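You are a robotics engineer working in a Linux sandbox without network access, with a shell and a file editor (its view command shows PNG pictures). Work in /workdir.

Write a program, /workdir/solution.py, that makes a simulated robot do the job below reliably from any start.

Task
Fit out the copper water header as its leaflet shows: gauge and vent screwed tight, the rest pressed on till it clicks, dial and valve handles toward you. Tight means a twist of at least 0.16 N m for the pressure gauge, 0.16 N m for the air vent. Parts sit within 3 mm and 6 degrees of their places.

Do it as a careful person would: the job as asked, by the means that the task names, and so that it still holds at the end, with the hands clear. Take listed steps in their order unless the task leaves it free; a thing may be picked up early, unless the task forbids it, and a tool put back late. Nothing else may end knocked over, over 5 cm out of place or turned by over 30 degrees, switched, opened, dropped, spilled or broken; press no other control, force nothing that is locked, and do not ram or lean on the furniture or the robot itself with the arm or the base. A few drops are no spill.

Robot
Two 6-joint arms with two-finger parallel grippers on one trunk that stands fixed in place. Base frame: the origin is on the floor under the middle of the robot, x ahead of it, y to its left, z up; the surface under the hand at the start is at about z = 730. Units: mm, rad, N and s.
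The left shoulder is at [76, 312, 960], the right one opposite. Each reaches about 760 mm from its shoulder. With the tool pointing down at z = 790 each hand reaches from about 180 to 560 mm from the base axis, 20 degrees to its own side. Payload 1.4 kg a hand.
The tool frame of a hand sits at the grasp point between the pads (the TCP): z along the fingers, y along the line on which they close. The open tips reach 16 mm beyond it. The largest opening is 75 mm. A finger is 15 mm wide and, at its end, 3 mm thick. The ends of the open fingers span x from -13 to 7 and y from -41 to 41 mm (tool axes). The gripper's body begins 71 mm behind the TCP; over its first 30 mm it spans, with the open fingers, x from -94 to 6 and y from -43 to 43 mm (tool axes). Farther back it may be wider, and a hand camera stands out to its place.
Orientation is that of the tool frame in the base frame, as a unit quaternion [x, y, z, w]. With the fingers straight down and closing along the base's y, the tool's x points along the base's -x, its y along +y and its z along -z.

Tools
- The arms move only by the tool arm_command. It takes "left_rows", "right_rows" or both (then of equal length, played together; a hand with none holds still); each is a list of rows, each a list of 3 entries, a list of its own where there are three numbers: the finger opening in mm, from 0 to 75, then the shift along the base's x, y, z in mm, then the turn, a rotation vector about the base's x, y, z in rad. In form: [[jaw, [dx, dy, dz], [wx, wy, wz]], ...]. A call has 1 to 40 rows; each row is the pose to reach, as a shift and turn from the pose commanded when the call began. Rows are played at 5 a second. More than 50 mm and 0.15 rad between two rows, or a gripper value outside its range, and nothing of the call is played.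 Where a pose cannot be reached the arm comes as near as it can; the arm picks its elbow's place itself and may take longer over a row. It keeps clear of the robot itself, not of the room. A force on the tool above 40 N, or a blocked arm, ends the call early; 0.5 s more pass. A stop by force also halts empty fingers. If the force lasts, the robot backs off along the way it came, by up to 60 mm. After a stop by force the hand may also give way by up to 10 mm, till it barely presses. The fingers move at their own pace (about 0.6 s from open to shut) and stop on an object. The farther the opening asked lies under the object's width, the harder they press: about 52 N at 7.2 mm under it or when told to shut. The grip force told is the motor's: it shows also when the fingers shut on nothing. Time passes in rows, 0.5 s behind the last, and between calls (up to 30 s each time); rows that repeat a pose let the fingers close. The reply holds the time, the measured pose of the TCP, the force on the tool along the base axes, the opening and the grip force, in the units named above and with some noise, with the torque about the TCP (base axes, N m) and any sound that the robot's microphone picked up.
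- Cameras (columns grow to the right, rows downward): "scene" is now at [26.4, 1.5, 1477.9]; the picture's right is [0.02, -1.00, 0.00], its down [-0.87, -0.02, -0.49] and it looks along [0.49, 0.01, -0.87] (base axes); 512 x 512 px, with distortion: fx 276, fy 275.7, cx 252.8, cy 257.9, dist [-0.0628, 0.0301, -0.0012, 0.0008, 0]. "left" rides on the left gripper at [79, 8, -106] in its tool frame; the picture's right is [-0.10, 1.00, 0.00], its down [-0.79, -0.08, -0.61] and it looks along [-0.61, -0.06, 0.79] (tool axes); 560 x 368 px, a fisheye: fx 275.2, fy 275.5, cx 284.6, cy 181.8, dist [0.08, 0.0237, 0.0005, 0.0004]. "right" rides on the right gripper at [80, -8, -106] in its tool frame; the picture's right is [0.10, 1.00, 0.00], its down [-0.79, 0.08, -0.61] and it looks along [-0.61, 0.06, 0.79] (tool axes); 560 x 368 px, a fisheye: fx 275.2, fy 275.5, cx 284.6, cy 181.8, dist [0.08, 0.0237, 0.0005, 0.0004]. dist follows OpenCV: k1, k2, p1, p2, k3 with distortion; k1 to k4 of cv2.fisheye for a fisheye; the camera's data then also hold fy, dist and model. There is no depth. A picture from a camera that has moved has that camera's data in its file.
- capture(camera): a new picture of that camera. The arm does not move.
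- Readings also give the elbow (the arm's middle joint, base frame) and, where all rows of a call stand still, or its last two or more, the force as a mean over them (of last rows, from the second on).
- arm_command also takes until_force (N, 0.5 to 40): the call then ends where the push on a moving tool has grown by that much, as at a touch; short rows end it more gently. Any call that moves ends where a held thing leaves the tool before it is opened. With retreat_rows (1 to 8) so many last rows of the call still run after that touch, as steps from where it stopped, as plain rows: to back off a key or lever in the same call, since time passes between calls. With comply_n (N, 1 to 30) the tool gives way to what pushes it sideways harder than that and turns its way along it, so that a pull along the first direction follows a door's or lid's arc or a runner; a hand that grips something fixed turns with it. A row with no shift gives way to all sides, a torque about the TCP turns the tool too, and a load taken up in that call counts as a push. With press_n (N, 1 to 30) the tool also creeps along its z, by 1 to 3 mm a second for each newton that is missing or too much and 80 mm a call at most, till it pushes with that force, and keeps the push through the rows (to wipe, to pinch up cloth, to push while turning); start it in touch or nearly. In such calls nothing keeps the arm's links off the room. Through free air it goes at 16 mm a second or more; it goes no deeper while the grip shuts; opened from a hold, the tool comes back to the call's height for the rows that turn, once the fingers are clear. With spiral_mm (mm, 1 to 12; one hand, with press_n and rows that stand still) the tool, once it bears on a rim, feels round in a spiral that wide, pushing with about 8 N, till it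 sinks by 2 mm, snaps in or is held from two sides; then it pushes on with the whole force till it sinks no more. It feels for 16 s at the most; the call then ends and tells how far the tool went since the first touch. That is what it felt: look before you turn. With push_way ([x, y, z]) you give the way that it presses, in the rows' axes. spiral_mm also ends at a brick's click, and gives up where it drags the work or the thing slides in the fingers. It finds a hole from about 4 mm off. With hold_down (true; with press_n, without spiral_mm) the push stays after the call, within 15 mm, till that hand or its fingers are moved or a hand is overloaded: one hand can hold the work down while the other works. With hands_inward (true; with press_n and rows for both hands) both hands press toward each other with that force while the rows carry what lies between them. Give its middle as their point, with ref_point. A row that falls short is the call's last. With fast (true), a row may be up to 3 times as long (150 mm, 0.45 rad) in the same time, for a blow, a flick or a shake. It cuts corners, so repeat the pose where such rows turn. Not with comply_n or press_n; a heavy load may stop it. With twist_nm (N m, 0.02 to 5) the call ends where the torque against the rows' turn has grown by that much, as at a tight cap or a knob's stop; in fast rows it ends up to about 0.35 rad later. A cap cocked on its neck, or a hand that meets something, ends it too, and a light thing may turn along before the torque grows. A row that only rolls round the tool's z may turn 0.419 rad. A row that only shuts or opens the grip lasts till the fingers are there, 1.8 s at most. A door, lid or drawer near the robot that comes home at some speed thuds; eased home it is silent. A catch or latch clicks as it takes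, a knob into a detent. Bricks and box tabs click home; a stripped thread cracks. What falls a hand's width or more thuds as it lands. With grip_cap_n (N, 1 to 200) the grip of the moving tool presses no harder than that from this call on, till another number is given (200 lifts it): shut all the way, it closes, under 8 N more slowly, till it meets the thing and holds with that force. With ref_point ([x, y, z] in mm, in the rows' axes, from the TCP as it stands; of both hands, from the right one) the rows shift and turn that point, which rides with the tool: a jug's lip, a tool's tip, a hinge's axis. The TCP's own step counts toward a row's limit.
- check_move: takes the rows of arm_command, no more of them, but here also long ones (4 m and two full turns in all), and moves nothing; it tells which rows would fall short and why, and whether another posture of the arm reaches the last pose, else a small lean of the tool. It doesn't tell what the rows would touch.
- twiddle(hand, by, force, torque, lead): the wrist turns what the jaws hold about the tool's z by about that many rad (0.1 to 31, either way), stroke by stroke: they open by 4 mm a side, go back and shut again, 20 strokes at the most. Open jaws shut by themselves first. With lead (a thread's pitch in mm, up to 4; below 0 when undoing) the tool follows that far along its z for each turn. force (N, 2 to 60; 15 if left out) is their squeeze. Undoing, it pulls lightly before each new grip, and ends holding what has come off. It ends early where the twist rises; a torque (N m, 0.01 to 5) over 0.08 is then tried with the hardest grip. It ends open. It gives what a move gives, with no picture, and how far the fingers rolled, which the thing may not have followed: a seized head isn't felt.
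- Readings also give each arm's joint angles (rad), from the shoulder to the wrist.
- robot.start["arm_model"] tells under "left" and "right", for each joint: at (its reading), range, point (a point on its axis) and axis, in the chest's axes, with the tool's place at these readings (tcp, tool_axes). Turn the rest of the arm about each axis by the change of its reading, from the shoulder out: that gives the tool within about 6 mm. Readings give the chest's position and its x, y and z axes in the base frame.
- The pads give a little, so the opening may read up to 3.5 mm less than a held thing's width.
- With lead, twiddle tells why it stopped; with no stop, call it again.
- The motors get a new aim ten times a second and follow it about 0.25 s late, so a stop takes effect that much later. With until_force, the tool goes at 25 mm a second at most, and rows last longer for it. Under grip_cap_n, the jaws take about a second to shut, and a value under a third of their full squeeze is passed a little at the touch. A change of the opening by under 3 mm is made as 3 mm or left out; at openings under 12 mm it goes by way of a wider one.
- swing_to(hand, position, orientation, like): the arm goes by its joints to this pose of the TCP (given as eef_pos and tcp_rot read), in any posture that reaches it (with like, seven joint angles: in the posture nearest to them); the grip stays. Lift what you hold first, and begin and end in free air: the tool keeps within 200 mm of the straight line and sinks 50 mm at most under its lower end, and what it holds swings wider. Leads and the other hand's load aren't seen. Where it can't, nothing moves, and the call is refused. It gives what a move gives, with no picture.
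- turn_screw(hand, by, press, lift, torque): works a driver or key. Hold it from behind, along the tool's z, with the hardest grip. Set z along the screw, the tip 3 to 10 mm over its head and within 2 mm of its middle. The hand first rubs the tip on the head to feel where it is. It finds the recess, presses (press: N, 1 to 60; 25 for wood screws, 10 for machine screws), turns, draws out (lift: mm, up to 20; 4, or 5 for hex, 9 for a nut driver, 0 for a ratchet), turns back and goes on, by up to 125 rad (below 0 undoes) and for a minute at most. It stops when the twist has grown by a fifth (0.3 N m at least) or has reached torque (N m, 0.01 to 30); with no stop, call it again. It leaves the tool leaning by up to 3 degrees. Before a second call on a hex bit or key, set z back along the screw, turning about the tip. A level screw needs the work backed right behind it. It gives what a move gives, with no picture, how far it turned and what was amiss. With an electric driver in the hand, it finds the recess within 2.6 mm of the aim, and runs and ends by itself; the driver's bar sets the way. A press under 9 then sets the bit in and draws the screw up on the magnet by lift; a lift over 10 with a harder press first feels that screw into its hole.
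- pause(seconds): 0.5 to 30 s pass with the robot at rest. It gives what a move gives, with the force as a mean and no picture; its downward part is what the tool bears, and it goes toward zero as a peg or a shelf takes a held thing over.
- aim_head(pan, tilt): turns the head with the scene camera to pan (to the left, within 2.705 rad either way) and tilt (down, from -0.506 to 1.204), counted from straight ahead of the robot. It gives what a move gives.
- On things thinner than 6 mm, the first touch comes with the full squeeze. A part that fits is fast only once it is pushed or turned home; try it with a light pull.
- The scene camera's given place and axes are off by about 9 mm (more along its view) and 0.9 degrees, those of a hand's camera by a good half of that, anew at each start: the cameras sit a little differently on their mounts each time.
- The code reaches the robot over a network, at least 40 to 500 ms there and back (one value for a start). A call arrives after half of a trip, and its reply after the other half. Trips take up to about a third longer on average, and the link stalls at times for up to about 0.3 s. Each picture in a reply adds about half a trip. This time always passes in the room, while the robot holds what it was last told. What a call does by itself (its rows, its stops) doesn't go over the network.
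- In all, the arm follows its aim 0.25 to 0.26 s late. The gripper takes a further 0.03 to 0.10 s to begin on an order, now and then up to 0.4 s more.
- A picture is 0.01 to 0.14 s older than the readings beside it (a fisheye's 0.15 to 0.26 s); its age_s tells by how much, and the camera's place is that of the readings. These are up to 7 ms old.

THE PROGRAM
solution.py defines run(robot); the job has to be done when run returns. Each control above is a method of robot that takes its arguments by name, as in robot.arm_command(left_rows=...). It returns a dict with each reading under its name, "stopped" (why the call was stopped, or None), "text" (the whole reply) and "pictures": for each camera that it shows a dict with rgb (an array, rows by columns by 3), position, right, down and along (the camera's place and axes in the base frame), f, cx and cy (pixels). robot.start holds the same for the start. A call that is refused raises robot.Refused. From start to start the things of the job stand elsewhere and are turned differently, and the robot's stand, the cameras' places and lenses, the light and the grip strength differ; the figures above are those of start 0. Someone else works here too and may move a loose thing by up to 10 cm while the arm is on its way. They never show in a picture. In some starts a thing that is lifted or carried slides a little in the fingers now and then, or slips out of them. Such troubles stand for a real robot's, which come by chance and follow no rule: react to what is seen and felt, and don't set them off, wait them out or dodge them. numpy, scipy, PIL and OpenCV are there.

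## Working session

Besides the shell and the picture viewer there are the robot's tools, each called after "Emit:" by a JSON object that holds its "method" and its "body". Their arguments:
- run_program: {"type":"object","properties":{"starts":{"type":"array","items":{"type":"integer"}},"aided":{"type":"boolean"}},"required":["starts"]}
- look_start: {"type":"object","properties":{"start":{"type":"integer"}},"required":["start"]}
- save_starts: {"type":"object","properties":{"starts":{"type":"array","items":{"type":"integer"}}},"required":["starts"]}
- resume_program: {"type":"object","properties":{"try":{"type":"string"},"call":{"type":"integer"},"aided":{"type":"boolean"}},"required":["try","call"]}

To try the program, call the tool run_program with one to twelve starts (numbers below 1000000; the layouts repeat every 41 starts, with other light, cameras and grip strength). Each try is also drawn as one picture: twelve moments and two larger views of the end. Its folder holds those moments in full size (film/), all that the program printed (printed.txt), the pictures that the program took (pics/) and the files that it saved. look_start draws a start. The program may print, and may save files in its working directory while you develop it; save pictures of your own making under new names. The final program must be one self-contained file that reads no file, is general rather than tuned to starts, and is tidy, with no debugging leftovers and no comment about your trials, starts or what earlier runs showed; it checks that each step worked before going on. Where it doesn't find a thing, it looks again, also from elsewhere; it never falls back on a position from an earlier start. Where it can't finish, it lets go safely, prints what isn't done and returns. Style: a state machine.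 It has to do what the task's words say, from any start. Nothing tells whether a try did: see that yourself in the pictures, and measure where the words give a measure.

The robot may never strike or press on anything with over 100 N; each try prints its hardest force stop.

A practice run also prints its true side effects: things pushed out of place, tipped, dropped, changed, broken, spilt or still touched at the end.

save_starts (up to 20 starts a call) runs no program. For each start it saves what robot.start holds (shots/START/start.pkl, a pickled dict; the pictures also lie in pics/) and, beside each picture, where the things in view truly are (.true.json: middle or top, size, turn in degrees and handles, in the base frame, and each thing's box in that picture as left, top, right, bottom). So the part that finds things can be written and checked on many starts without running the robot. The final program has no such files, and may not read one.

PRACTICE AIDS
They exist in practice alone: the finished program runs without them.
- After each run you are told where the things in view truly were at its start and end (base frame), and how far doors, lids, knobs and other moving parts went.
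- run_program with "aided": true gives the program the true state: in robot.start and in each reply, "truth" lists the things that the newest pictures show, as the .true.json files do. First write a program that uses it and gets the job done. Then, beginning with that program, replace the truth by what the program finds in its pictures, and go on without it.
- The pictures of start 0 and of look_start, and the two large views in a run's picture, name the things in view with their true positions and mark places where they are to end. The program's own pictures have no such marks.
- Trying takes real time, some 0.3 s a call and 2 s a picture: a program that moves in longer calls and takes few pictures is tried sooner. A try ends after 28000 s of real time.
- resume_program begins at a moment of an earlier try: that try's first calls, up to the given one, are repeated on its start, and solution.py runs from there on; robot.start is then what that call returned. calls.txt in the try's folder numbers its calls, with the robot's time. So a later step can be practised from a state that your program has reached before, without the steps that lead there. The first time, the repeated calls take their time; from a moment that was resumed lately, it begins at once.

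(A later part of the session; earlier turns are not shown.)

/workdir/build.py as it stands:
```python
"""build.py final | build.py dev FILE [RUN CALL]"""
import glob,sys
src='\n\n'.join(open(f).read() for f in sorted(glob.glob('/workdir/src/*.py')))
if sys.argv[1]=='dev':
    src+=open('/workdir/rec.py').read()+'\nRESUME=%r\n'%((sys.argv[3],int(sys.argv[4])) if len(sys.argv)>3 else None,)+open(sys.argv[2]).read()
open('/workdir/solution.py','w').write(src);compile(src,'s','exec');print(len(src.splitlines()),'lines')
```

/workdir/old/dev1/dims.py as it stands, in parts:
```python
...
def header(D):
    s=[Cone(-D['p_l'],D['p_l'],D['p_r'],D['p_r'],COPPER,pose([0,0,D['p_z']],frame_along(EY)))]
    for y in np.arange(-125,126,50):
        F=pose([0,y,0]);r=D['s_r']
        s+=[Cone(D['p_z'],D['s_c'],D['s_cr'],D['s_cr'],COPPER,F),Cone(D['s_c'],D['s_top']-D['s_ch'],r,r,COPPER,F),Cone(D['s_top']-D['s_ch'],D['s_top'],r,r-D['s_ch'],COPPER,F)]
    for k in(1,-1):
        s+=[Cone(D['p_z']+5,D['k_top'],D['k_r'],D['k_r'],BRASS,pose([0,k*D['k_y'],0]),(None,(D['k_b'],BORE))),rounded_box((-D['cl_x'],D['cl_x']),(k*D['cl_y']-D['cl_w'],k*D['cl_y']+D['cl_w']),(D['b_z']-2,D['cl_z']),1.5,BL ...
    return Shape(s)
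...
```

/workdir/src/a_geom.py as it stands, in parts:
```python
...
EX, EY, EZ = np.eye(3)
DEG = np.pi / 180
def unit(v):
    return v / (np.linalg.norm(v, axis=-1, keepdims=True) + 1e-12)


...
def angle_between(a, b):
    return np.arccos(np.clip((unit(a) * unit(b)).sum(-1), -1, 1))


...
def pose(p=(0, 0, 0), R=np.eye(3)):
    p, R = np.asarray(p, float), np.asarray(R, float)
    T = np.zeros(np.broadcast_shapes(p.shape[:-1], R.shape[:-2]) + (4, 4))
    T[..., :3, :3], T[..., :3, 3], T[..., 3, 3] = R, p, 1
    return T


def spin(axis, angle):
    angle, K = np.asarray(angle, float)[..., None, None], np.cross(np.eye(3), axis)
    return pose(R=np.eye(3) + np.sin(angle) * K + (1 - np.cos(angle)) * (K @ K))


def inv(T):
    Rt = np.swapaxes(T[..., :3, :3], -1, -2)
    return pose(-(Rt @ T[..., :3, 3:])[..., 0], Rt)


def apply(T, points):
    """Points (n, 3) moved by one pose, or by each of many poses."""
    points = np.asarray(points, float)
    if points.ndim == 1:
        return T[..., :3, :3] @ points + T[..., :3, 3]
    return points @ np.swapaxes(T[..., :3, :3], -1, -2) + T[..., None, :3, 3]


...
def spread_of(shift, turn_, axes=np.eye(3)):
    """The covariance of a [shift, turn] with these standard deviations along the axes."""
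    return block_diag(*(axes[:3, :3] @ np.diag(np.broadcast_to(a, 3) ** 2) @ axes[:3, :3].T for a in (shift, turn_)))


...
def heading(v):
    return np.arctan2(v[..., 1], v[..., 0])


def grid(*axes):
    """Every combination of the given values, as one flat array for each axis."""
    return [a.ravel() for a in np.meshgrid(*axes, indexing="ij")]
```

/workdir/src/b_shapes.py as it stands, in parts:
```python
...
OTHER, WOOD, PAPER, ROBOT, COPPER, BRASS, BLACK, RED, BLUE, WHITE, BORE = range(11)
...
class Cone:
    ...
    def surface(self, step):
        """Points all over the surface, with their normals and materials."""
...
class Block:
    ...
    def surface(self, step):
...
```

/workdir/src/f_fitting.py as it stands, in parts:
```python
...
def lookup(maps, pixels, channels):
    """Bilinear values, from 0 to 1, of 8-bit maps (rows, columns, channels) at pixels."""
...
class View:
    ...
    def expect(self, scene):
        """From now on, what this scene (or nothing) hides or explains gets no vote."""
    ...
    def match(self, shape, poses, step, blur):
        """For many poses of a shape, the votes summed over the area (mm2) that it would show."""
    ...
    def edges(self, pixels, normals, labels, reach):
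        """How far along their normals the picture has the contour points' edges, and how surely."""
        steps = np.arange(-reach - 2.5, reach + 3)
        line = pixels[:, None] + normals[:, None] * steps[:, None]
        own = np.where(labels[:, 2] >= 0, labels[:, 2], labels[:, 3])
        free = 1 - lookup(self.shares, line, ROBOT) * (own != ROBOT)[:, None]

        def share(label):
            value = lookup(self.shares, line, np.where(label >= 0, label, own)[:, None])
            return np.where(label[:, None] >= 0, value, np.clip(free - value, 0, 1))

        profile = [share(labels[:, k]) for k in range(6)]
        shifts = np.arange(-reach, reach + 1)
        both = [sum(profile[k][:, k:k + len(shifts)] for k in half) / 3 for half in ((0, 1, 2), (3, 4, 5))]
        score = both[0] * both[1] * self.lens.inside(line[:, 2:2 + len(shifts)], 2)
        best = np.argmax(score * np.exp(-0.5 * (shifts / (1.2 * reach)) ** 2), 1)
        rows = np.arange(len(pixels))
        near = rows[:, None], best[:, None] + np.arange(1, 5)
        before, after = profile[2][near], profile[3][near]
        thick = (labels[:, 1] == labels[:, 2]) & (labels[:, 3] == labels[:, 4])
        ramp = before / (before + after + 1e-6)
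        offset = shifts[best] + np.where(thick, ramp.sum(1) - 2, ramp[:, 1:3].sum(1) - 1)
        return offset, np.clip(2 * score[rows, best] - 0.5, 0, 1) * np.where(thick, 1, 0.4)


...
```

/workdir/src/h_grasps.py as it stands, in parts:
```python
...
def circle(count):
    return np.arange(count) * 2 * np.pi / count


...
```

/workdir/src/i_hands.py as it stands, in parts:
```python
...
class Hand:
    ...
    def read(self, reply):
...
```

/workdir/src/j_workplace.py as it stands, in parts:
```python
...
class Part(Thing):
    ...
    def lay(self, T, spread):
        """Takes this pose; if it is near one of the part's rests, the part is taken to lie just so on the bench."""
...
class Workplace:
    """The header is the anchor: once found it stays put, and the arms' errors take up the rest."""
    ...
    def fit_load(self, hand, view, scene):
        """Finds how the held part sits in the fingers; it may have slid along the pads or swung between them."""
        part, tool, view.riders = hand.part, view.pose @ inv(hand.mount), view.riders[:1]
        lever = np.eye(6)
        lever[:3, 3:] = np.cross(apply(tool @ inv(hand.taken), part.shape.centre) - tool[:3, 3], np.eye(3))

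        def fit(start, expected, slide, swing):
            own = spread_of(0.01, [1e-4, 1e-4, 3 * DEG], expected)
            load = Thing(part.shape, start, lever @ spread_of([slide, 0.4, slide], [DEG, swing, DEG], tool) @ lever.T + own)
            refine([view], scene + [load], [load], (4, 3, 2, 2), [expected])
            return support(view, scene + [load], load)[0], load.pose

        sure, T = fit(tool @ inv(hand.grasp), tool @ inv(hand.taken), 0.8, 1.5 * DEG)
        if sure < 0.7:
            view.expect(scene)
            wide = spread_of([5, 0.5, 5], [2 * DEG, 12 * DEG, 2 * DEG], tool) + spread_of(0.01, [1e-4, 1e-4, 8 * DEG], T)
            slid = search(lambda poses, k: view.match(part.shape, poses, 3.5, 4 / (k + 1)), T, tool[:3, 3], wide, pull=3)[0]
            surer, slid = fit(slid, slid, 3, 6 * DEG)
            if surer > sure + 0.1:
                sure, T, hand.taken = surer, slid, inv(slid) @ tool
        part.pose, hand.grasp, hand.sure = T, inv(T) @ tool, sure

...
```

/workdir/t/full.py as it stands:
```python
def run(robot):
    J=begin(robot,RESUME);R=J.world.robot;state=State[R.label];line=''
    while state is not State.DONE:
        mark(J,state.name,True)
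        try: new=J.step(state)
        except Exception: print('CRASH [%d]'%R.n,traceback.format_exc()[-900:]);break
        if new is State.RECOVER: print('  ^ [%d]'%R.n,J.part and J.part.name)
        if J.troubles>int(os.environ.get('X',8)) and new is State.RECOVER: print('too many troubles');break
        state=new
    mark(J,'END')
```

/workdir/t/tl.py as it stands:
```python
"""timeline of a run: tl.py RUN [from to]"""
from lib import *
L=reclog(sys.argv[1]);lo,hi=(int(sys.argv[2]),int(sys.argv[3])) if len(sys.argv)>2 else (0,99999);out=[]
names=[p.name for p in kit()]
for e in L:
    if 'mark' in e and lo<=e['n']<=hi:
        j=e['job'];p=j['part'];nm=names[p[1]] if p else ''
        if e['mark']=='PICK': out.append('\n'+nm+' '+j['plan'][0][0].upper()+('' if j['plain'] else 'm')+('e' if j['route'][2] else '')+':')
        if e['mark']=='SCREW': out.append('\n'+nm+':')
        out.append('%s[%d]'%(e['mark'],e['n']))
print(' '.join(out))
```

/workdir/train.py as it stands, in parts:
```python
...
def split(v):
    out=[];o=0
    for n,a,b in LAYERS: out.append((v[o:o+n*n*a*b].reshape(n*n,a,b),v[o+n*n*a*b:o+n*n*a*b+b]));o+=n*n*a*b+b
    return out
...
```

View /workdir/v/c.png

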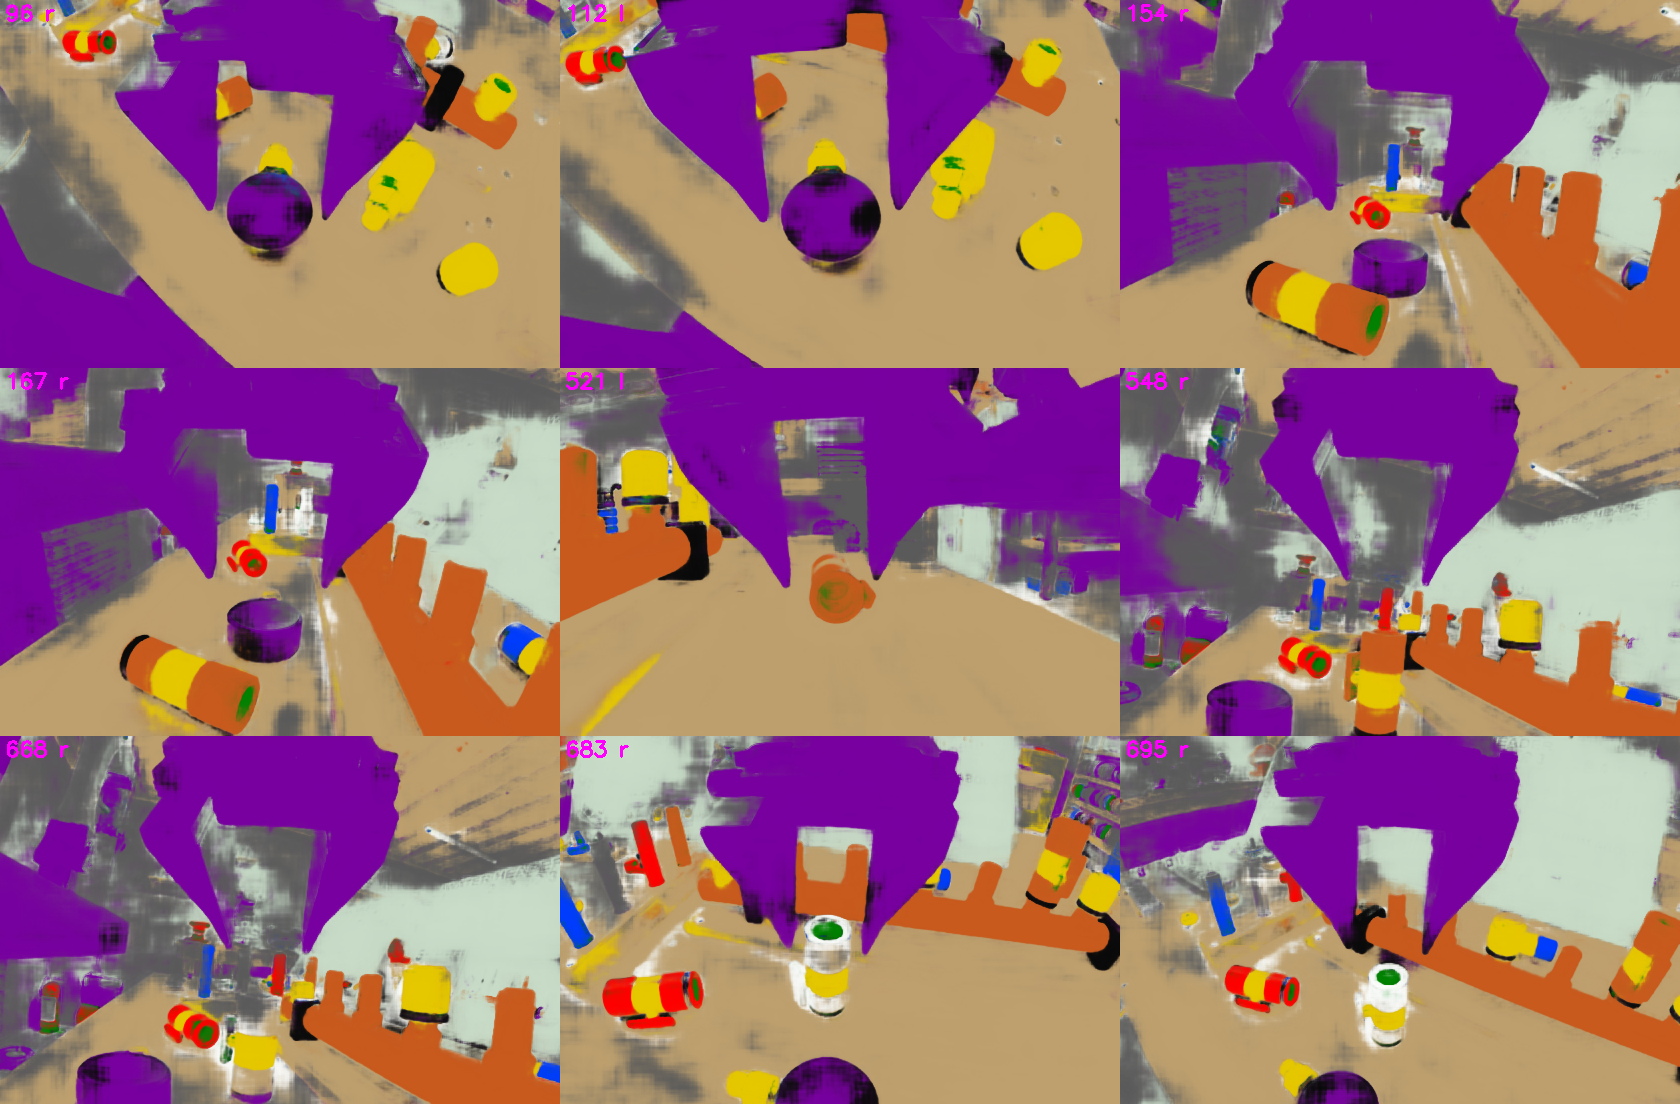

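```bash
cd /workdir && ./py - <<'EOF'
p='/workdir/src/f_fitting.py';s=open(p).read()
s=s.replace("""        free = 1 - lookup(self.shares, line, ROBOT) * (own != ROBOT)[:, None]

        def share(label):
            value = lookup(self.shares, line, np.where(label >= 0, label, own)[:, None])
            return np.where(label[:, None] >= 0, value, np.clip(free - value, 0, 1))
""","""        robot = lookup(self.shares, line, ROBOT) * (labels != ROBOT).all(1)[:, None]

        def share(label):
            material = np.where(label >= 0, label, own)[:, None]
            value = lookup(self.shares, line, material)
            return np.where(label[:, None] >= 0, value + robot * (material == BLACK), np.clip(1 - robot - value, 0, 1))
""")
open(p,'w').write(s)
p='/workdir/src/j_workplace.py';s=open(p).read()
s=s.replace("""            if surer > sure + 0.1:""","""            if surer > max(sure + 0.2, 0.55):""").replace("        if sure < 0.7:\n","        if sure < 0.6:\n")
open(p,'w').write(s)
EOF
cat > t/aid.py <<'EOF'
# dev: lean on the truth where the pictures fail
TR={}
def truth_now(W):
    R=W.robot;return [t for t in (R.truth or []) if t['name'].split()[-1] in('valve','pipe','cap','vent','gauge')]
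def offset(W):
    if 'D' not in TR:
        d={t['name']:np.array(t['centre']) for ts in TR['seen'] for t in ts}
        if 'blue pipe' not in d or 'orange pipe' not in d: return None
        u=unit(d['orange pipe']-d['blue pipe']);TR['D']=W.header.pose@inv(pose([*d['blue pipe'][:2],730])@spin(EZ,heading(u))@pose([95,-285,0]))
    return TR['D']
def mid_of(p): return np.array([5,0,32.]) if p.kind.name=='valve' else p.kind.middle
TR['seen']=[]
_confirm=Workplace.confirm
def confirm(W,parts,view,target):
    ts=truth_now(W);TR['seen'].append(ts);D=offset(W)
    if D is None: return
    keep=[p for p in parts if not any(t['name'] in p.name and np.linalg.norm(apply(D,t['centre'])-apply(p.pose,mid_of(p)))<6 for t in ts)]
    _confirm(W,[p for p in keep if p.kind.name!='pipe' or p is target],view,target)
Workplace.confirm=confirm
_find=Workplace.find
def find(W,part,views,near=None,radius=170.):
    ok=_find(W,part,views,near,radius);D=offset(W)
    if D is None: return ok
    ts=[]
    for seen in TR['seen'][::-1][:len(views)]:
        ts+=[t for t in seen if t['name'] in part.name and not any(np.linalg.norm(np.array(t['centre'])-u['centre'])<10 for u in ts)]
    ts=[t for t in ts if not any(p is not part and p.kind is part.kind and p.pose is not None and np.linalg.norm(apply(D,t['centre'])-apply(p.pose,mid_of(p)))<10 for p in W.parts)]
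    if ok and (not ts or any(np.linalg.norm(apply(D,t['centre'])-apply(part.pose,mid_of(part)))<6 and abs(angle_between(part.pose[:3,2],EZ)/DEG-t['tilt'])<12 for t in ts)): return ok
    if not ts: return ok
    t=ts[0];print('  AID [%d]'%W.robot.n,part.name,'wrong' if ok else 'not found','%.2f'%part.quality);part.pose=None
    a,r=grid(circle(45),circle(1 if part.kind.round else 24));T=pose(apply(D,t['centre']))@spin(EZ,a)@spin(EY,t['tilt']*DEG)@spin(EZ,r)@pose(-mid_of(part))
    if t['tilt']==0: T=(D@pose(t['centre'])@spin(EZ,(t['yaw']-90)*DEG)@pose(-mid_of(part)))[None]
    vs=sorted(views,key=lambda v:np.linalg.norm(v.eye-T[0,:3,3]))[:4]
    for v in vs: v.expect([])
    T=T[np.argmax(sum(v.match(part.shape,T,4,2) for v in vs)+100*np.minimum(apply(T,part.shape.surface(5)[0])[...,2].min(1)-728,0))];part.lay(T,spread_of(1.5,3*DEG));return True
Workplace.find=find
EOF
cat t/aid.py t/full.py > t/fa.py; sed -i "s/int(os.environ.get('X',8))/12/" t/fa.py t/full.py; ./py build.py dev t/fa.py; cat train1.txt | tail -5; df -h /workdir | tail -1; du -sh runs data
```

```text
2748 lines
11676 0.75 0.3955
12407 0.80 0.3890
13166 0.85 0.3667
13978 0.90 0.3542
14882 0.95 0.3354
/dev/vda        252G  3.5G   78G   5% /
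1.2G	runs
619M	data
```

Emit:
{"method": "run_program", "body": {"starts": [0,1,3,10,21,23,26,29], "aided": true}}

```text
start 0: the program ran to its end; ended at 2656 s after 1548 calls; force stops 0; side effects: wm white valve on the floor; wm white pipe on the floor; wm orange valve on the floor; wm orange pipe on the floor; picture: runs/035_start0/film.png
truly, at the start (base frame, mm): red valve middle [587.0, 54.0, 741.0], turned -91.0 degrees; red pipe middle [515.0, 265.0, 781.0], turned 90.0 degrees; blue valve middle [604.0, -237.0, 741.0], turned -159.0 degrees; blue pipe middle [415.0, 265.0, 781.0], turned 90.0 degrees; white valve middle [597.0, -128.0, 741.0], turned -172.0 degrees; white pipe middle [465.0, 265.0, 781.0], turned 90.0 degrees; orange valve middle [587.0, 157.0, 741.0], turned -24.0 degrees; orange pipe middle [565.0, 265.0, 781.0], turned 90.0 degrees; stop cap middle [602.0, -58.0, 745.0], turned -147.0 degrees; stop cap middle [432.0, -202.0, 745.0], turned -142.0 degrees; pressure gauge middle [451.0, 19.0, 746.0], turned 155.0 degrees; air vent middle [431.0, -34.0, 746.0], turned 1.0 degrees; clear cover middle [370.0, 557.0, 746.0], turned -90.0 degrees; thumb nut middle [405.0, 385.0, 737.0], turned 90.0 degrees; thumb nut middle [475.0, 385.0, 737.0], turned 90.0 degrees; turntable base middle [485.0, 557.0, 758.0], turned -90.0 degrees
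truly, at the end (base frame, mm): red valve middle [505.0, 105.0, 822.0], turned -92.0 degrees; red pipe middle [510.0, 105.0, 877.0], turned 62.0 degrees; blue valve middle [505.0, 55.0, 822.0], turned -92.0 degrees; blue pipe middle [510.0, 55.0, 877.0], turned 28.0 degrees; orange pipe middle [336.0, 100.0, 13.0], turned 103.0 degrees; stop cap middle [510.0, -145.0, 805.0], turned -139.0 degrees; stop cap middle [510.0, 5.0, 805.0], turned 173.0 degrees; pressure gauge middle [510.0, 170.0, 823.0], turned -90.0 degrees; air vent middle [510.0, -210.0, 821.0], turned 17.0 degrees; leaflet middle [766.0, 87.0, 863.0], turned -81.0 degrees
PICK: the fingers have no room round the pressure gauge.
  ^ [31] pressure gauge
CARRY: the blue valve slipped out of the fingers.
  ^ [745] blue valve
  AID [994] orange pipe not found 0.10
  AID [1082] orange pipe not found 0.10
PUT_DOWN: the orange pipe couldn't be steered to its goal.
  ^ [1109] orange pipe
PUT_DOWN: the orange pipe couldn't be steered to its goal.
  ^ [1126] orange pipe
PUT_DOWN: the orange pipe couldn't be steered to its goal.
  ^ [1143] orange pipe
  AID [1159] orange pipe not found 0.00
  AID [1212] white pipe not found 0.00
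  AID [1238] white pipe not found 0.47
  AID [1301] white pipe not found 0.47
PUT_DOWN: the white pipe couldn't be steered to its goal.
  ^ [1324] white pipe
PUT_DOWN: the white pipe couldn't be steered to its goal.
  ^ [1341] white pipe
PUT_DOWN: the white pipe couldn't be steered to its goal.
  ^ [1358] white pipe
  AID [1373] white pipe not found 0.00
  AID [1490] orange pipe not found 0.00
  AID [1494] white pipe not found 0.00
PICK: the fingers didn't get the orange valve.
  ^ [1505] orange valve
PICK: the fingers didn't get the orange valve.
  ^ [1514] orange valve
PICK: the fingers didn't get the orange valve.
  ^ [1526] orange valve
PICK: the fingers didn't get the orange valve.
  ^ [1536] orange valve
PICK: the fingers didn't get the orange valve.
  ^ [1548] orange valve
too many troubles
[1548] END t=2656 real=3533 cpu=662 pics=365

start 1: the program ran to its end; ended at 1933 s after 1181 calls; force stops 0; side effects: wm white valve is still touched; picture: runs/035_start1/film.png
truly, at the start (base frame, mm): red valve middle [395.0, 143.0, 741.0], turned -44.0 degrees; red pipe middle [565.0, 165.0, 781.0], turned 90.0 degrees; blue valve middle [653.0, -122.0, 741.0], turned 4.0 degrees; blue pipe middle [465.0, 165.0, 781.0], turned 90.0 degrees; white valve middle [401.0, -183.0, 741.0], turned 163.0 degrees; white pipe middle [515.0, 165.0, 781.0], turned 90.0 degrees; orange valve middle [386.0, 19.0, 741.0], turned -179.0 degrees; orange pipe middle [615.0, 165.0, 781.0], turned 90.0 degrees; stop cap middle [390.0, -111.0, 745.0], turned -4.0 degrees; stop cap middle [517.0, -443.0, 745.0], turned 35.0 degrees; pressure gauge middle [630.0, -182.0, 749.0], turned -86.0 degrees; air vent middle [486.0, -112.0, 746.0], turned -88.0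 degrees; clear cover middle [420.0, 457.0, 746.0], turned -90.0 degrees; thumb nut middle [455.0, 285.0, 737.0], turned 90.0 degrees; turntable base middle [535.0, 457.0, 758.0], turned -90.0 degrees; thumb nut middle [525.0, 285.0, 737.0], turned 90.0 degrees
truly, at the end (base frame, mm): red valve middle [395.0, 143.0, 741.0], turned -44.0 degrees; red pipe middle [565.0, 165.0, 781.0], turned 90.0 degrees; blue valve middle [653.0, -122.0, 741.0], turned 4.0 degrees; blue pipe middle [465.0, 165.0, 781.0], turned 90.0 degrees; white valve middle [443.0, -37.0, 762.0], turned -49.0 degrees; white pipe middle [515.0, 165.0, 781.0], turned 90.0 degrees; orange valve middle [555.0, -195.0, 822.0], turned -94.0 degrees; orange pipe middle [615.0, 165.0, 781.0], turned 90.0 degrees; stop cap middle [560.0, -95.0, 805.0], turned -28.0 degrees; pressure gauge middle [560.0, 70.0, 823.0], turned -90.0 degrees; thumb nut middle [455.0, 285.0, 737.0], turned 90.0 degrees; thumb nut middle [525.0, 285.0, 737.0], turned 90.0 degrees; red crank middle [635.0, 277.0, 745.0], turned -90.0 degrees; leaflet middle [807.0, -188.0, 863.0], turned -84.0 degrees
  AID [25] pressure gauge not found 0.21
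PUT_DOWN: the pressure gauge slipped out of the fingers.
  ^ [43] pressure gauge
  AID [51] pressure gauge not found 0.00
PUT_DOWN: the white valve couldn't be steered to its goal.
  ^ [994] white valve
PUT_DOWN: the white valve couldn't be steered to its goal.
  ^ [1011] white valve
PUT_DOWN: the white valve couldn't be steered to its goal.
  ^ [1028] white valve
PUT_DOWN: the white valve couldn't be steered to its goal.
  ^ [1045] white valve
PUT_DOWN: the white valve couldn't be steered to its goal.
  ^ [1062] white valve
PUT_DOWN: the white valve couldn't be steered to its goal.
  ^ [1079] white valve
PUT_DOWN: the white valve couldn't be steered to its goal.
  ^ [1096] white valve
PUT_DOWN: the white valve couldn't be steered to its goal.
  ^ [1113] white valve
PUT_DOWN: the white valve couldn't be steered to its goal.
  ^ [1130] white valve
PUT_DOWN: the white valve couldn't be steered to its goal.
  ^ [1147] white valve
PUT_DOWN: the white valve couldn't be steered to its goal.
  ^ [1164] white valve
PUT_DOWN: the white valve couldn't be steered to its goal.
  ^ [1181] white valve
too many troubles
[1181] END t=1933 real=2768 cpu=462 pics=306

start 3: the program ran to its end; ended at 2406 s after 1280 calls; force stops 0; side effects: none; picture: runs/035_start3/film.png
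truly, at the start (base frame, mm): red valve middle [533.0, -308.0, 741.0], turned -49.0 degrees; red pipe middle [465.0, 215.0, 781.0], turned 90.0 degrees; blue valve middle [325.0, -21.0, 741.0], turned -159.0 degrees; blue pipe middle [365.0, 215.0, 781.0], turned 90.0 degrees; white valve middle [579.0, -339.0, 741.0], turned 16.0 degrees; white pipe middle [415.0, 215.0, 781.0], turned 90.0 degrees; orange valve middle [339.0, -118.0, 741.0], turned 1.0 degrees; orange pipe middle [515.0, 215.0, 781.0], turned 90.0 degrees; stop cap middle [396.0, -161.0, 745.0], turned 52.0 degrees; stop cap middle [543.0, -105.0, 745.0], turned -99.0 degrees; pressure gauge middle [596.0, -287.0, 741.0], turned -113.0 degrees; air vent middle [421.0, -314.0, 746.0], turned -84.0 degrees; thumb nut middle [355.0, 335.0, 737.0], turned 90.0 degrees; thumb nut middle [425.0, 335.0, 737.0], turned 90.0 degrees; red crank middle [535.0, 327.0, 745.0], turned -90.0 degrees
truly, at the end (base frame, mm): red valve middle [455.0, 55.0, 822.0], turned -88.0 degrees; red pipe middle [460.0, 56.0, 877.0], turned 6.0 degrees; blue valve middle [455.0, 5.0, 822.0], turned -92.0 degrees; blue pipe middle [460.0, 5.0, 877.0], turned 137.0 degrees; white valve middle [455.0, -95.0, 822.0], turned -88.0 degrees; white pipe middle [629.0, -219.0, 738.0], turned 0.0 degrees; orange valve middle [455.0, -145.0, 822.0], turned -92.0 degrees; orange pipe middle [460.0, -146.0, 877.0], turned -177.0 degrees; stop cap middle [460.0, -195.0, 805.0], turned 69.0 degrees; stop cap middle [460.0, -45.0, 805.0], turned -55.0 degrees; pressure gauge middle [460.0, 120.0, 823.0], turned -91.0 degrees; air vent middle [460.0, -260.0, 821.0], turned -120.0 degrees; clear cover middle [320.0, 507.0, 746.0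], turned -90.0 degrees
  AID [25] pressure gauge wrong 0.58
PICK: the white valve slipped out of the fingers.
  ^ [545] white valve
  AID [930] orange pipe not found 0.18
  AID [1096] white pipe not found 0.35
  AID [1268] white pipe not found 0.00
  AID [1272] white pipe not found 0.00
Not done: white pipe.
[1280] END t=2406 real=2972 cpu=441 pics=272

start 10: the program ran to its end; ended at 2168 s after 1090 calls; force stops 0; side effects: wm orange pipe is still touched; picture: runs/035_start10/film.png
truly, at the start (base frame, mm): red valve middle [404.0, -38.0, 742.0], turned -9.0 degrees; red pipe middle [465.0, 215.0, 781.0], turned 90.0 degrees; blue valve middle [276.0, -10.0, 741.0], turned 144.0 degrees; blue pipe middle [365.0, 215.0, 781.0], turned 90.0 degrees; white valve middle [374.0, -136.0, 741.0], turned -19.0 degrees; white pipe middle [415.0, 215.0, 781.0], turned 90.0 degrees; orange valve middle [522.0, 31.0, 741.0], turned 8.0 degrees; orange pipe middle [515.0, 215.0, 781.0], turned 90.0 degrees; stop cap middle [282.0, -84.0, 745.0], turned -78.0 degrees; stop cap middle [320.0, -254.0, 745.0], turned -57.0 degrees; pressure gauge middle [526.0, -55.0, 741.0], turned -173.0 degrees; air vent middle [428.0, -306.0, 757.0], turned 130.0 degrees; thumb nut middle [355.0, 335.0, 737.0], turned 90.0 degrees; thumb nut middle [425.0, 335.0, 737.0], turned 90.0 degrees; red crank middle [535.0, 328.0, 745.0], turned -90.0 degrees
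truly, at the end (base frame, mm): red valve middle [454.0, 55.0, 822.0], turned -92.0 degrees; red pipe middle [465.0, 215.0, 781.0], turned 90.0 degrees; blue valve middle [455.0, 5.0, 822.0], turned -87.0 degrees; white valve middle [455.0, -95.0, 822.0], turned -88.0 degrees; white pipe middle [415.0, 215.0, 781.0], turned 90.0 degrees; orange valve middle [380.0, -205.0, 766.0], turned 12.0 degrees; orange pipe middle [366.0, -187.0, 816.0], turned -133.0 degrees; stop cap middle [460.0, -195.0, 805.0], turned 179.0 degrees; stop cap middle [460.0, -45.0, 805.0], turned -49.0 degrees; pressure gauge middle [460.0, 120.0, 823.0], turned -91.0 degrees; air vent middle [460.0, -260.0, 821.0], turned -86.0 degrees; leaflet middle [735.0, -118.0, 863.0], turned -86.0 degrees
  AID [855] orange pipe not found 0.22
SET_ON: the orange pipe couldn't be steered to its goal.
  ^ [882] orange pipe
CARRY: the orange pipe slipped out of the fingers.
  ^ [886] orange pipe
  AID [894] orange pipe not found 0.00
PUT_DOWN: the orange pipe couldn't be steered to its goal.
  ^ [920] orange pipe
PUT_DOWN: the orange pipe couldn't be steered to its goal.
  ^ [937] orange pipe
PUT_DOWN: the orange pipe couldn't be steered to its goal.
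  ^ [954] orange pipe
PUT_DOWN: the orange pipe couldn't be steered to its goal.
  ^ [971] orange pipe
PUT_DOWN: the orange pipe couldn't be steered to its goal.
  ^ [988] orange pipe
PUT_DOWN: the orange pipe couldn't be steered to its goal.
  ^ [1005] orange pipe
PUT_DOWN: the orange pipe couldn't be steered to its goal.
  ^ [1022] orange pipe
PUT_DOWN: the orange pipe couldn't be steered to its goal.
  ^ [1039] orange pipe
PUT_DOWN: the orange pipe couldn't be steered to its goal.
  ^ [1056] orange pipe
PUT_DOWN: the orange pipe couldn't be steered to its goal.
  ^ [1073] orange pipe
PUT_DOWN: the orange pipe couldn't be steered to its goal.
  ^ [1090] orange pipe
too many troubles
[1090] END t=2167 real=2866 cpu=441 pics=274

start 21: the program ran to its end; ended at 1940 s after 983 calls; force stops 0; side effects: none; picture: runs/035_start21/film.png
truly, at the start (base frame, mm): red valve middle [426.0, -475.0, 741.0], turned -114.0 degrees; red pipe middle [481.0, -248.0, 781.0], turned 45.0 degrees; blue valve middle [302.0, -325.0, 741.0], turned 151.0 degrees; blue pipe middle [410.0, -177.0, 781.0], turned 45.0 degrees; white valve middle [468.0, -365.0, 741.0], turned 121.0 degrees; white pipe middle [445.0, -212.0, 781.0], turned 45.0 degrees; orange valve middle [331.0, -179.0, 741.0], turned 58.0 degrees; orange pipe middle [516.0, -283.0, 781.0], turned 45.0 degrees; stop cap middle [367.0, -515.0, 745.0], turned -82.0 degrees; stop cap middle [232.0, -371.0, 745.0], turned -120.0 degrees; pressure gauge middle [243.0, -518.0, 779.0], turned -167.0 degrees; air vent middle [299.0, -545.0, 746.0], turned -87.0 degrees; thumb nut middle [488.0, -85.0, 737.0], turned 45.0 degrees; thumb nut middle [537.0, -134.0, 737.0], turned 45.0 degrees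; clear cover middle [585.0, 62.0, 746.0], turned -135.0 degrees; leaflet middle [507.0, -625.0, 863.0], turned -134.0 degrees
truly, at the end (base frame, mm): red valve middle [361.0, -353.0, 822.0], turned -138.0 degrees; red pipe middle [364.0, -357.0, 877.0], turned 94.0 degrees; blue valve middle [325.0, -389.0, 822.0], turned -137.0 degrees; blue pipe middle [328.0, -392.0, 877.0], turned 41.0 degrees; white valve middle [254.0, -460.0, 822.0], turned -132.0 degrees; white pipe middle [258.0, -463.0, 877.0], turned 35.0 degrees; orange valve middle [219.0, -495.0, 822.0], turned -132.0 degrees; orange pipe middle [223.0, -499.0, 877.0], turned 35.0 degrees; stop cap middle [187.0, -534.0, 805.0], turned -114.0 degrees; stop cap middle [293.0, -428.0, 805.0], turned -143.0 degrees; pressure gauge middle [410.0, -311.0, 823.0], turned -134.0 degrees; air vent middle [141.0, -580.0, 821.0], turned 40.0 degrees
  AID [29] pressure gauge wrong 0.50
CARRY: the orange valve slipped out of the fingers.
  ^ [454] orange valve
PICK: the red valve slipped out of the fingers.
  ^ [675] red valve
  AID [730] red valve not found 0.06
The header is fitted out.
[983] END t=1940 real=2339 cpu=283 pics=216

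start 23: the program ran to its end; ended at 615 s after 358 calls; force stops 1, the hardest at 42 N; side effects: wm gauge is still touched; picture: runs/035_start23/film.png
truly, at the start (base frame, mm): red valve middle [476.0, 81.0, 741.0], turned 75.0 degrees; red pipe middle [365.0, 265.0, 781.0], turned 90.0 degrees; blue valve middle [505.0, 280.0, 741.0], turned 140.0 degrees; blue pipe middle [265.0, 265.0, 781.0], turned 90.0 degrees; white valve middle [404.0, -208.0, 762.0], turned -105.0 degrees; white pipe middle [315.0, 265.0, 781.0], turned 90.0 degrees; orange valve middle [475.0, -7.0, 741.0], turned -93.0 degrees; orange pipe middle [415.0, 265.0, 781.0], turned 90.0 degrees; stop cap middle [182.0, 98.0, 745.0], turned -27.0 degrees; stop cap middle [235.0, 25.0, 745.0], turned -165.0 degrees; pressure gauge middle [228.0, -244.0, 741.0], turned -131.0 degrees; air vent middle [455.0, -108.0, 746.0], turned -46.0 degrees; thumb nut middle [325.0, 385.0, 737.0], turned 90.0 degrees; red crank middle [435.0, 378.0, 745.0], turned -90.0 degrees; thumb nut middle [255.0, 385.0, 737.0], turned 90.0 degrees; green gear middle [470.0, 495.0, 760.0], turned -50.0 degrees
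truly, at the end (base frame, mm): red valve middle [476.0, 81.0, 741.0], turned 75.0 degrees; white valve middle [404.0, -208.0, 762.0], turned -105.0 degrees; orange valve middle [475.0, -7.0, 741.0], turned -93.0 degrees; stop cap middle [182.0, 98.0, 745.0], turned -27.0 degrees; stop cap middle [236.0, 13.0, 745.0], turned -161.0 degrees; pressure gauge middle [270.0, -56.0, 745.0], turned 0.0 degrees; air vent middle [455.0, -108.0, 746.0], turned -46.0 degrees; leaflet middle [675.0, -48.0, 863.0], turned -93.0 degrees
  AID [25] white pipe not found 0.46
  AID [25] blue pipe wrong 0.71
  AID [73] pressure gauge not found 0.00
PICK: the fingers have no room round the pressure gauge.
  ^ [102] pressure gauge
PICK: the fingers have no room round the pressure gauge.
  ^ [109] pressure gauge
  AID [118] outer stop cap not found 0.00
PICK: the fingers have no room round the pressure gauge.
  ^ [118] pressure gauge
  AID [230] pressure gauge not found 0.00
PICK: the pressure gauge isn't where it was.
  ^ [230] pressure gauge
PICK: the left hand was stopped.
  ^ [237] pressure gauge
  AID [242] pressure gauge not found 0.00
PICK: the pressure gauge isn't where it was.
  ^ [242] pressure gauge
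PICK: the fingers have no room round the pressure gauge.
  ^ [248] pressure gauge
PUT_DOWN: the pressure gauge couldn't be steered to its goal.
  ^ [273] pressure gauge
PUT_DOWN: the pressure gauge couldn't be steered to its goal.
  ^ [290] pressure gauge
PUT_DOWN: the pressure gauge couldn't be steered to its goal.
  ^ [307] pressure gauge
PUT_DOWN: the pressure gauge couldn't be steered to its goal.
  ^ [324] pressure gauge
PUT_DOWN: the pressure gauge couldn't be steered to its goal.
  ^ [341] pressure gauge
PUT_DOWN: the pressure gauge couldn't be steered to its goal.
  ^ [358] pressure gauge
too many troubles
[358] END t=615 real=1062 cpu=239 pics=123

start 26: the program ran to its end; ended at 1705 s after 1120 calls; force stops 1, the hardest at 40 N; side effects: wm orange pipe is still touched; picture: runs/035_start26/film.png
truly, at the start (base frame, mm): red valve middle [399.0, -127.0, 741.0], turned 179.0 degrees; red pipe middle [515.0, 215.0, 781.0], turned 90.0 degrees; blue valve middle [320.0, 94.0, 741.0], turned 54.0 degrees; blue pipe middle [415.0, 215.0, 781.0], turned 90.0 degrees; white valve middle [298.0, -90.0, 741.0], turned -141.0 degrees; white pipe middle [465.0, 215.0, 781.0], turned 90.0 degrees; orange valve middle [363.0, -241.0, 741.0], turned 156.0 degrees; orange pipe middle [565.0, 215.0, 781.0], turned 90.0 degrees; stop cap middle [615.0, 60.0, 745.0], turned -26.0 degrees; stop cap middle [399.0, 9.0, 745.0], turned -154.0 degrees; pressure gauge middle [543.0, -297.0, 753.0], turned 8.0 degrees; air vent middle [437.0, -134.0, 746.0], turned -179.0 degrees; clear cover middle [370.0, 507.0, 746.0], turned -90.0 degrees; thumb nut middle [405.0, 335.0, 737.0], turned 90.0 degrees; turntable base middle [485.0, 507.0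, 758.0], turned -90.0 degrees; thumb nut middle [475.0, 335.0, 737.0], turned 90.0 degrees
truly, at the end (base frame, mm): red valve middle [505.0, 55.0, 822.0], turned -91.0 degrees; red pipe middle [515.0, 215.0, 781.0], turned 90.0 degrees; blue valve middle [505.0, 5.0, 823.0], turned -93.0 degrees; white valve middle [505.0, -94.0, 822.0], turned -94.0 degrees; orange valve middle [506.0, -146.0, 823.0], turned -93.0 degrees; orange pipe middle [360.0, -53.0, 779.0], turned 95.0 degrees; stop cap middle [510.0, -195.0, 805.0], turned -65.0 degrees; stop cap middle [510.0, -45.0, 805.0], turned 154.0 degrees; pressure gauge middle [510.0, 120.0, 823.0], turned -90.0 degrees; air vent middle [510.0, -260.0, 821.0], turned -12.0 degrees; leaflet middle [796.0, -86.0, 863.0], turned -76.0 degrees; red crank middle [585.0, 327.0, 745.0], turned -90.0 degrees
  AID [25] pressure gauge not found 0.46
PRESS: the left hand was stopped.
  ^ [865] red valve
SET_ON: the orange pipe couldn't be steered to its goal.
  ^ [933] orange pipe
PUT_DOWN: the orange pipe couldn't be steered to its goal.
  ^ [950] orange pipe
PUT_DOWN: the orange pipe couldn't be steered to its goal.
  ^ [967] orange pipe
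PUT_DOWN: the orange pipe couldn't be steered to its goal.
  ^ [984] orange pipe
PUT_DOWN: the orange pipe couldn't be steered to its goal.
  ^ [1001] orange pipe
PUT_DOWN: the orange pipe couldn't be steered to its goal.
  ^ [1018] orange pipe
PUT_DOWN: the orange pipe couldn't be steered to its goal.
  ^ [1035] orange pipe
PUT_DOWN: the orange pipe couldn't be steered to its goal.
  ^ [1052] orange pipe
PUT_DOWN: the orange pipe couldn't be steered to its goal.
  ^ [1069] orange pipe
PUT_DOWN: the orange pipe couldn't be steered to its goal.
  ^ [1086] orange pipe
PUT_DOWN: the orange pipe couldn't be steered to its goal.
  ^ [1103] orange pipe
PUT_DOWN: the orange pipe couldn't be steered to its goal.
  ^ [1120] orange pipe
too many troubles
[1120] END t=1705 real=2370 cpu=377 pics=276

start 29: the program ran to its end; ended at 2392 s after 1171 calls; force stops 2, the hardest at 43 N; side effects: wm blue valve on the floor; picture: runs/035_start29/film.png
truly, at the start (base frame, mm): red valve middle [376.0, 8.0, 741.0], turned 134.0 degrees; red pipe middle [515.0, 165.0, 781.0], turned 90.0 degrees; blue valve middle [347.0, 217.0, 741.0], turned -36.0 degrees; blue pipe middle [415.0, 165.0, 781.0], turned 90.0 degrees; white valve middle [365.0, -188.0, 741.0], turned 164.0 degrees; white pipe middle [465.0, 165.0, 781.0], turned 90.0 degrees; orange valve middle [600.0, -44.0, 741.0], turned -109.0 degrees; orange pipe middle [565.0, 165.0, 781.0], turned 90.0 degrees; stop cap middle [353.0, 96.0, 745.0], turned -116.0 degrees; stop cap middle [361.0, -267.0, 745.0], turned -102.0 degrees; pressure gauge middle [461.0, -95.0, 748.0], turned 163.0 degrees; air vent middle [364.0, -352.0, 746.0], turned -63.0 degrees; clear cover middle [370.0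, 458.0, 746.0], turned -90.0 degrees; thumb nut middle [405.0, 285.0, 737.0], turned 90.0 degrees; turntable base middle [485.0, 458.0, 758.0], turned -90.0 degrees; thumb nut middle [475.0, 285.0, 737.0], turned 90.0 degrees
truly, at the end (base frame, mm): red valve middle [505.0, 5.0, 822.0], turned -93.0 degrees; red pipe middle [511.0, 5.0, 877.0], turned 83.0 degrees; blue pipe middle [415.0, 165.0, 781.0], turned 90.0 degrees; white valve middle [504.0, -145.0, 822.0], turned -94.0 degrees; white pipe middle [508.0, -147.0, 877.0], turned 36.0 degrees; orange valve middle [505.0, -195.0, 822.0], turned -92.0 degrees; orange pipe middle [510.0, -195.0, 877.0], turned 105.0 degrees; stop cap middle [510.0, -95.0, 805.0], turned -89.0 degrees; stop cap middle [510.0, -245.0, 805.0], turned -47.0 degrees; pressure gauge middle [510.0, 70.0, 823.0], turned -92.0 degrees; air vent middle [510.0, -310.0, 821.0], turned 23.0 degrees; clear cover middle [370.0, 458.0, 746.0], turned -90.0 degrees
CARRY: the white valve slipped out of the fingers.
  ^ [566] white valve
  AID [574] white valve wrong 0.62
CARRY: the white valve slipped out of the fingers.
  ^ [590] white valve
  AID [596] white valve wrong 0.52
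CARRY: the blue valve slipped out of the fingers.
  ^ [704] blue valve
  AID [710] blue valve not found 0.00
  AID [815] blue valve not found 0.00
  AID [819] blue valve not found 0.00
PRESS: the right hand was stopped.
  ^ [920] white pipe
PICK: the right hand was stopped.
  ^ [1082] white pipe
Not done: blue valve, white pipe, blue pipe.
[1171] END t=2392 real=2883 cpu=407 pics=259
```

```bash
cd /workdir; for s in 0 3 10 29; do echo "== $s"; ./py t/tl.py 035_start$s | sed 's/CHOOSE\[[0-9]*\] //g; s/PUT_DOWN/PD/g; s/CARRY/C/g; s/PICK/P/g; s/RECOVER/!!/g' | tail -n +2 | awk -F' ' '{print}' | cut -c1-130 | grep -v "stop cap" | tail -32; done
```

```text
== 0
pressure gauge L: P[153] C[165] SET_ON[167] 
pressure gauge: SCREW[196] 
air vent R: P[306] C[319] PD[321] 
air vent R: P[330] C[340] SET_ON[342] 
air vent: SCREW[365] 
white valve Rme: P[460] C[471] PD[473] 
orange valve R: P[566] C[577] C[580] PD[582] 
orange valve R: P[589] C[602] SET_ON[604] PRESS[632] 
white valve L: P[645] C[654] PD[656] 
white valve R: P[665] C[679] SET_ON[681] PRESS[698] 
red valve Le: P[711] C[722] PD[724] 
blue valve Rm: P[735] C[744] !![745] SEEK[747] 
red valve L: P[753] C[765] PD[767] 
red valve L: P[775] C[787] SET_ON[789] PRESS[805] 
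blue valve Rm: P[818] C[828] PD[830] 
blue valve L: P[841] C[853] PD[855] 
blue valve L: P[866] C[877] SET_ON[879] PRESS[887] 
orange pipe L: P[901] C[911] SET_ON[913] PRESS[969] SEEK[989] 
orange pipe R: P[994] C[1002] SET_ON[1004] PRESS[1063] SEEK[1078] 
orange pipe R: P[1082] C[1095] PD[1097] !![1109] C[1112] PD[1114] !![1126] C[1129] PD[1131] !![1143] C[1146] PD[1148] 
white pipe L: P[1159] C[1170] SET_ON[1172] PRESS[1188] SEEK[1210] 
white pipe R: P[1212] C[1224] PD[1226] 
white pipe R: P[1233] C[1246] SET_ON[1248] PRESS[1278] SEEK[1294] 
white pipe R: P[1301] C[1310] PD[1312] !![1324] C[1327] PD[1329] !![1341] C[1344] PD[1346] !![1358] C[1361] PD[1363] 
blue pipe L: P[1373] C[1383] SET_ON[1385] PRESS[1416] 
red pipe L: P[1431] C[1441] SET_ON[1443] PRESS[1456] 
red pipe L: P[1474] PRESS[1482] SEEK[1488] SEEK[1490] INSPECT[1494] 
orange valve R: P[1499] !![1505] 
orange valve R: P[1508] !![1514] 
orange valve R: P[1517] !![1526] 
orange valve R: P[1529] !![1536] 
orange valve L: P[1539] END[1548]
== 3
pressure gauge Rm: P[25] C[35] PD[37] 
pressure gauge L: P[46] C[61] PD[63] 
pressure gauge L: P[70] C[82] SET_ON[84] 
pressure gauge: SCREW[102] 
air vent Rm: P[213] C[227] PD[229] 
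air vent L: P[240] C[252] PD[254] 
air vent R: P[268] C[283] SET_ON[285] 
air vent: SCREW[303] 
orange valve R: P[472] C[483] C[485] PD[488] 
orange valve R: P[499] C[511] SET_ON[513] PRESS[523] 
white valve R: P[536] !![545] SEEK[547] 
white valve R: P[551] C[563] PD[566] 
white valve L: P[576] C[591] PD[593] 
white valve R: P[616] C[628] SET_ON[630] PRESS[651] 
blue valve L: P[664] C[676] PD[678] 
blue valve L: P[695] C[706] SET_ON[708] PRESS[724] 
red valve R: P[738] C[751] PD[753] 
red valve L: P[762] C[774] PD[776] 
red valve L: P[787] C[799] SET_ON[801] PRESS[811] 
red valve L: P[824] PRESS[831] 
orange pipe L: P[839] C[851] SET_ON[853] PRESS[902] SEEK[924] 
orange pipe R: P[930] C[942] SET_ON[944] PRESS[960] 
orange pipe R: P[974] PRESS[981] 
white pipe L: P[987] C[1001] SET_ON[1003] PRESS[1068] SEEK[1090] 
blue pipe L: P[1096] C[1112] SET_ON[1114] PRESS[1138] 
blue pipe L: P[1153] PRESS[1159] 
blue pipe R: P[1165] PRESS[1177] 
red pipe L: P[1183] C[1196] SET_ON[1198] PRESS[1217] 
red pipe L: P[1232] PRESS[1242] 
red pipe L: P[1248] PRESS[1256] SEEK[1262] SEEK[1268] INSPECT[1272] FINISH[1276] END[1280]
== 10
pressure gauge Rm: P[26] C[38] PD[40] 
pressure gauge L: P[54] C[69] PD[71] 
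pressure gauge L: P[82] C[93] SET_ON[95] 
pressure gauge: SCREW[122] 
air vent Rm: P[233] C[244] PD[246] 
air vent R: P[257] C[270] SET_ON[272] 
air vent: SCREW[287] 
orange valve R: P[473] C[488] PD[491] 
orange valve R: P[509] C[520] SET_ON[522] PRESS[536] 
white valve R: P[548] C[558] PD[561] 
white valve R: P[572] C[584] SET_ON[586] PRESS[596] 
blue valve L: P[609] C[625] PD[627] 
blue valve L: P[635] C[647] SET_ON[649] PRESS[672] 
blue valve L: P[685] PRESS[694] 
red valve Rm: P[702] C[714] PD[716] 
red valve L: P[729] C[743] SET_ON[745] PRESS[761] 
orange pipe L: P[775] C[787] SET_ON[789] PRESS[805] 
orange pipe R: P[827] PRESS[838] SEEK[850] 
orange pipe R: P[855] C[868] SET_ON[870] !![882] C[885] !![886] SEEK[888] 
orange pipe L: P[894] C[906] PD[908] !![920] C[923] PD[925] !![937] C[940] PD[942] !![954] C[957] PD[959] !![971] C[974] PD[976] !
== 29
air vent R: P[263] C[273] SET_ON[275] 
air vent: SCREW[287] 
orange valve L: P[450] C[460] PD[463] 
orange valve R: P[474] C[484] SET_ON[486] PRESS[514] 
white valve L: P[528] C[541] PD[543] 
white valve R: P[554] C[565] !![566] SEEK[568] 
white valve R: P[574] C[589] !![590] SEEK[592] 
white valve R: P[596] C[606] PD[608] 
white valve L: P[618] C[631] PD[633] 
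white valve R: P[644] C[658] SET_ON[660] PRESS[677] 
blue valve L: P[691] C[703] !![704] SEEK[706] 
red valve L: P[710] C[722] PD[724] 
red valve L: P[733] C[744] SET_ON[746] PRESS[767] 
red valve L: P[788] PRESS[798] SEEK[811] SEEK[815] 
orange pipe L: P[819] C[831] PD[833] 
orange pipe R: P[844] C[853] SET_ON[855] PRESS[869] 
white pipe R: P[883] C[895] SET_ON[897] PRESS[907] !![920] 
white pipe R: P[923] PRESS[929] 
white pipe R: P[940] PRESS[946] 
white pipe R: P[952] PRESS[958] 
white pipe R: P[964] PRESS[970] 
white pipe L: P[976] PRESS[988] 
white pipe R: P[994] PRESS[1003] 
white pipe R: P[1009] PRESS[1015] 
white pipe R: P[1021] PRESS[1027] 
white pipe R: P[1033] PRESS[1039] 
white pipe L: P[1045] PRESS[1057] 
white pipe R: P[1063] PRESS[1071] 
white pipe R: P[1077] !![1082] 
white pipe R: P[1084] PRESS[1090] 
red pipe L: P[1096] C[1109] SET_ON[1111] PRESS[1133] 
red pipe L: P[1148] PRESS[1156] INSPECT[1162] FINISH[1167] END[1171]
```

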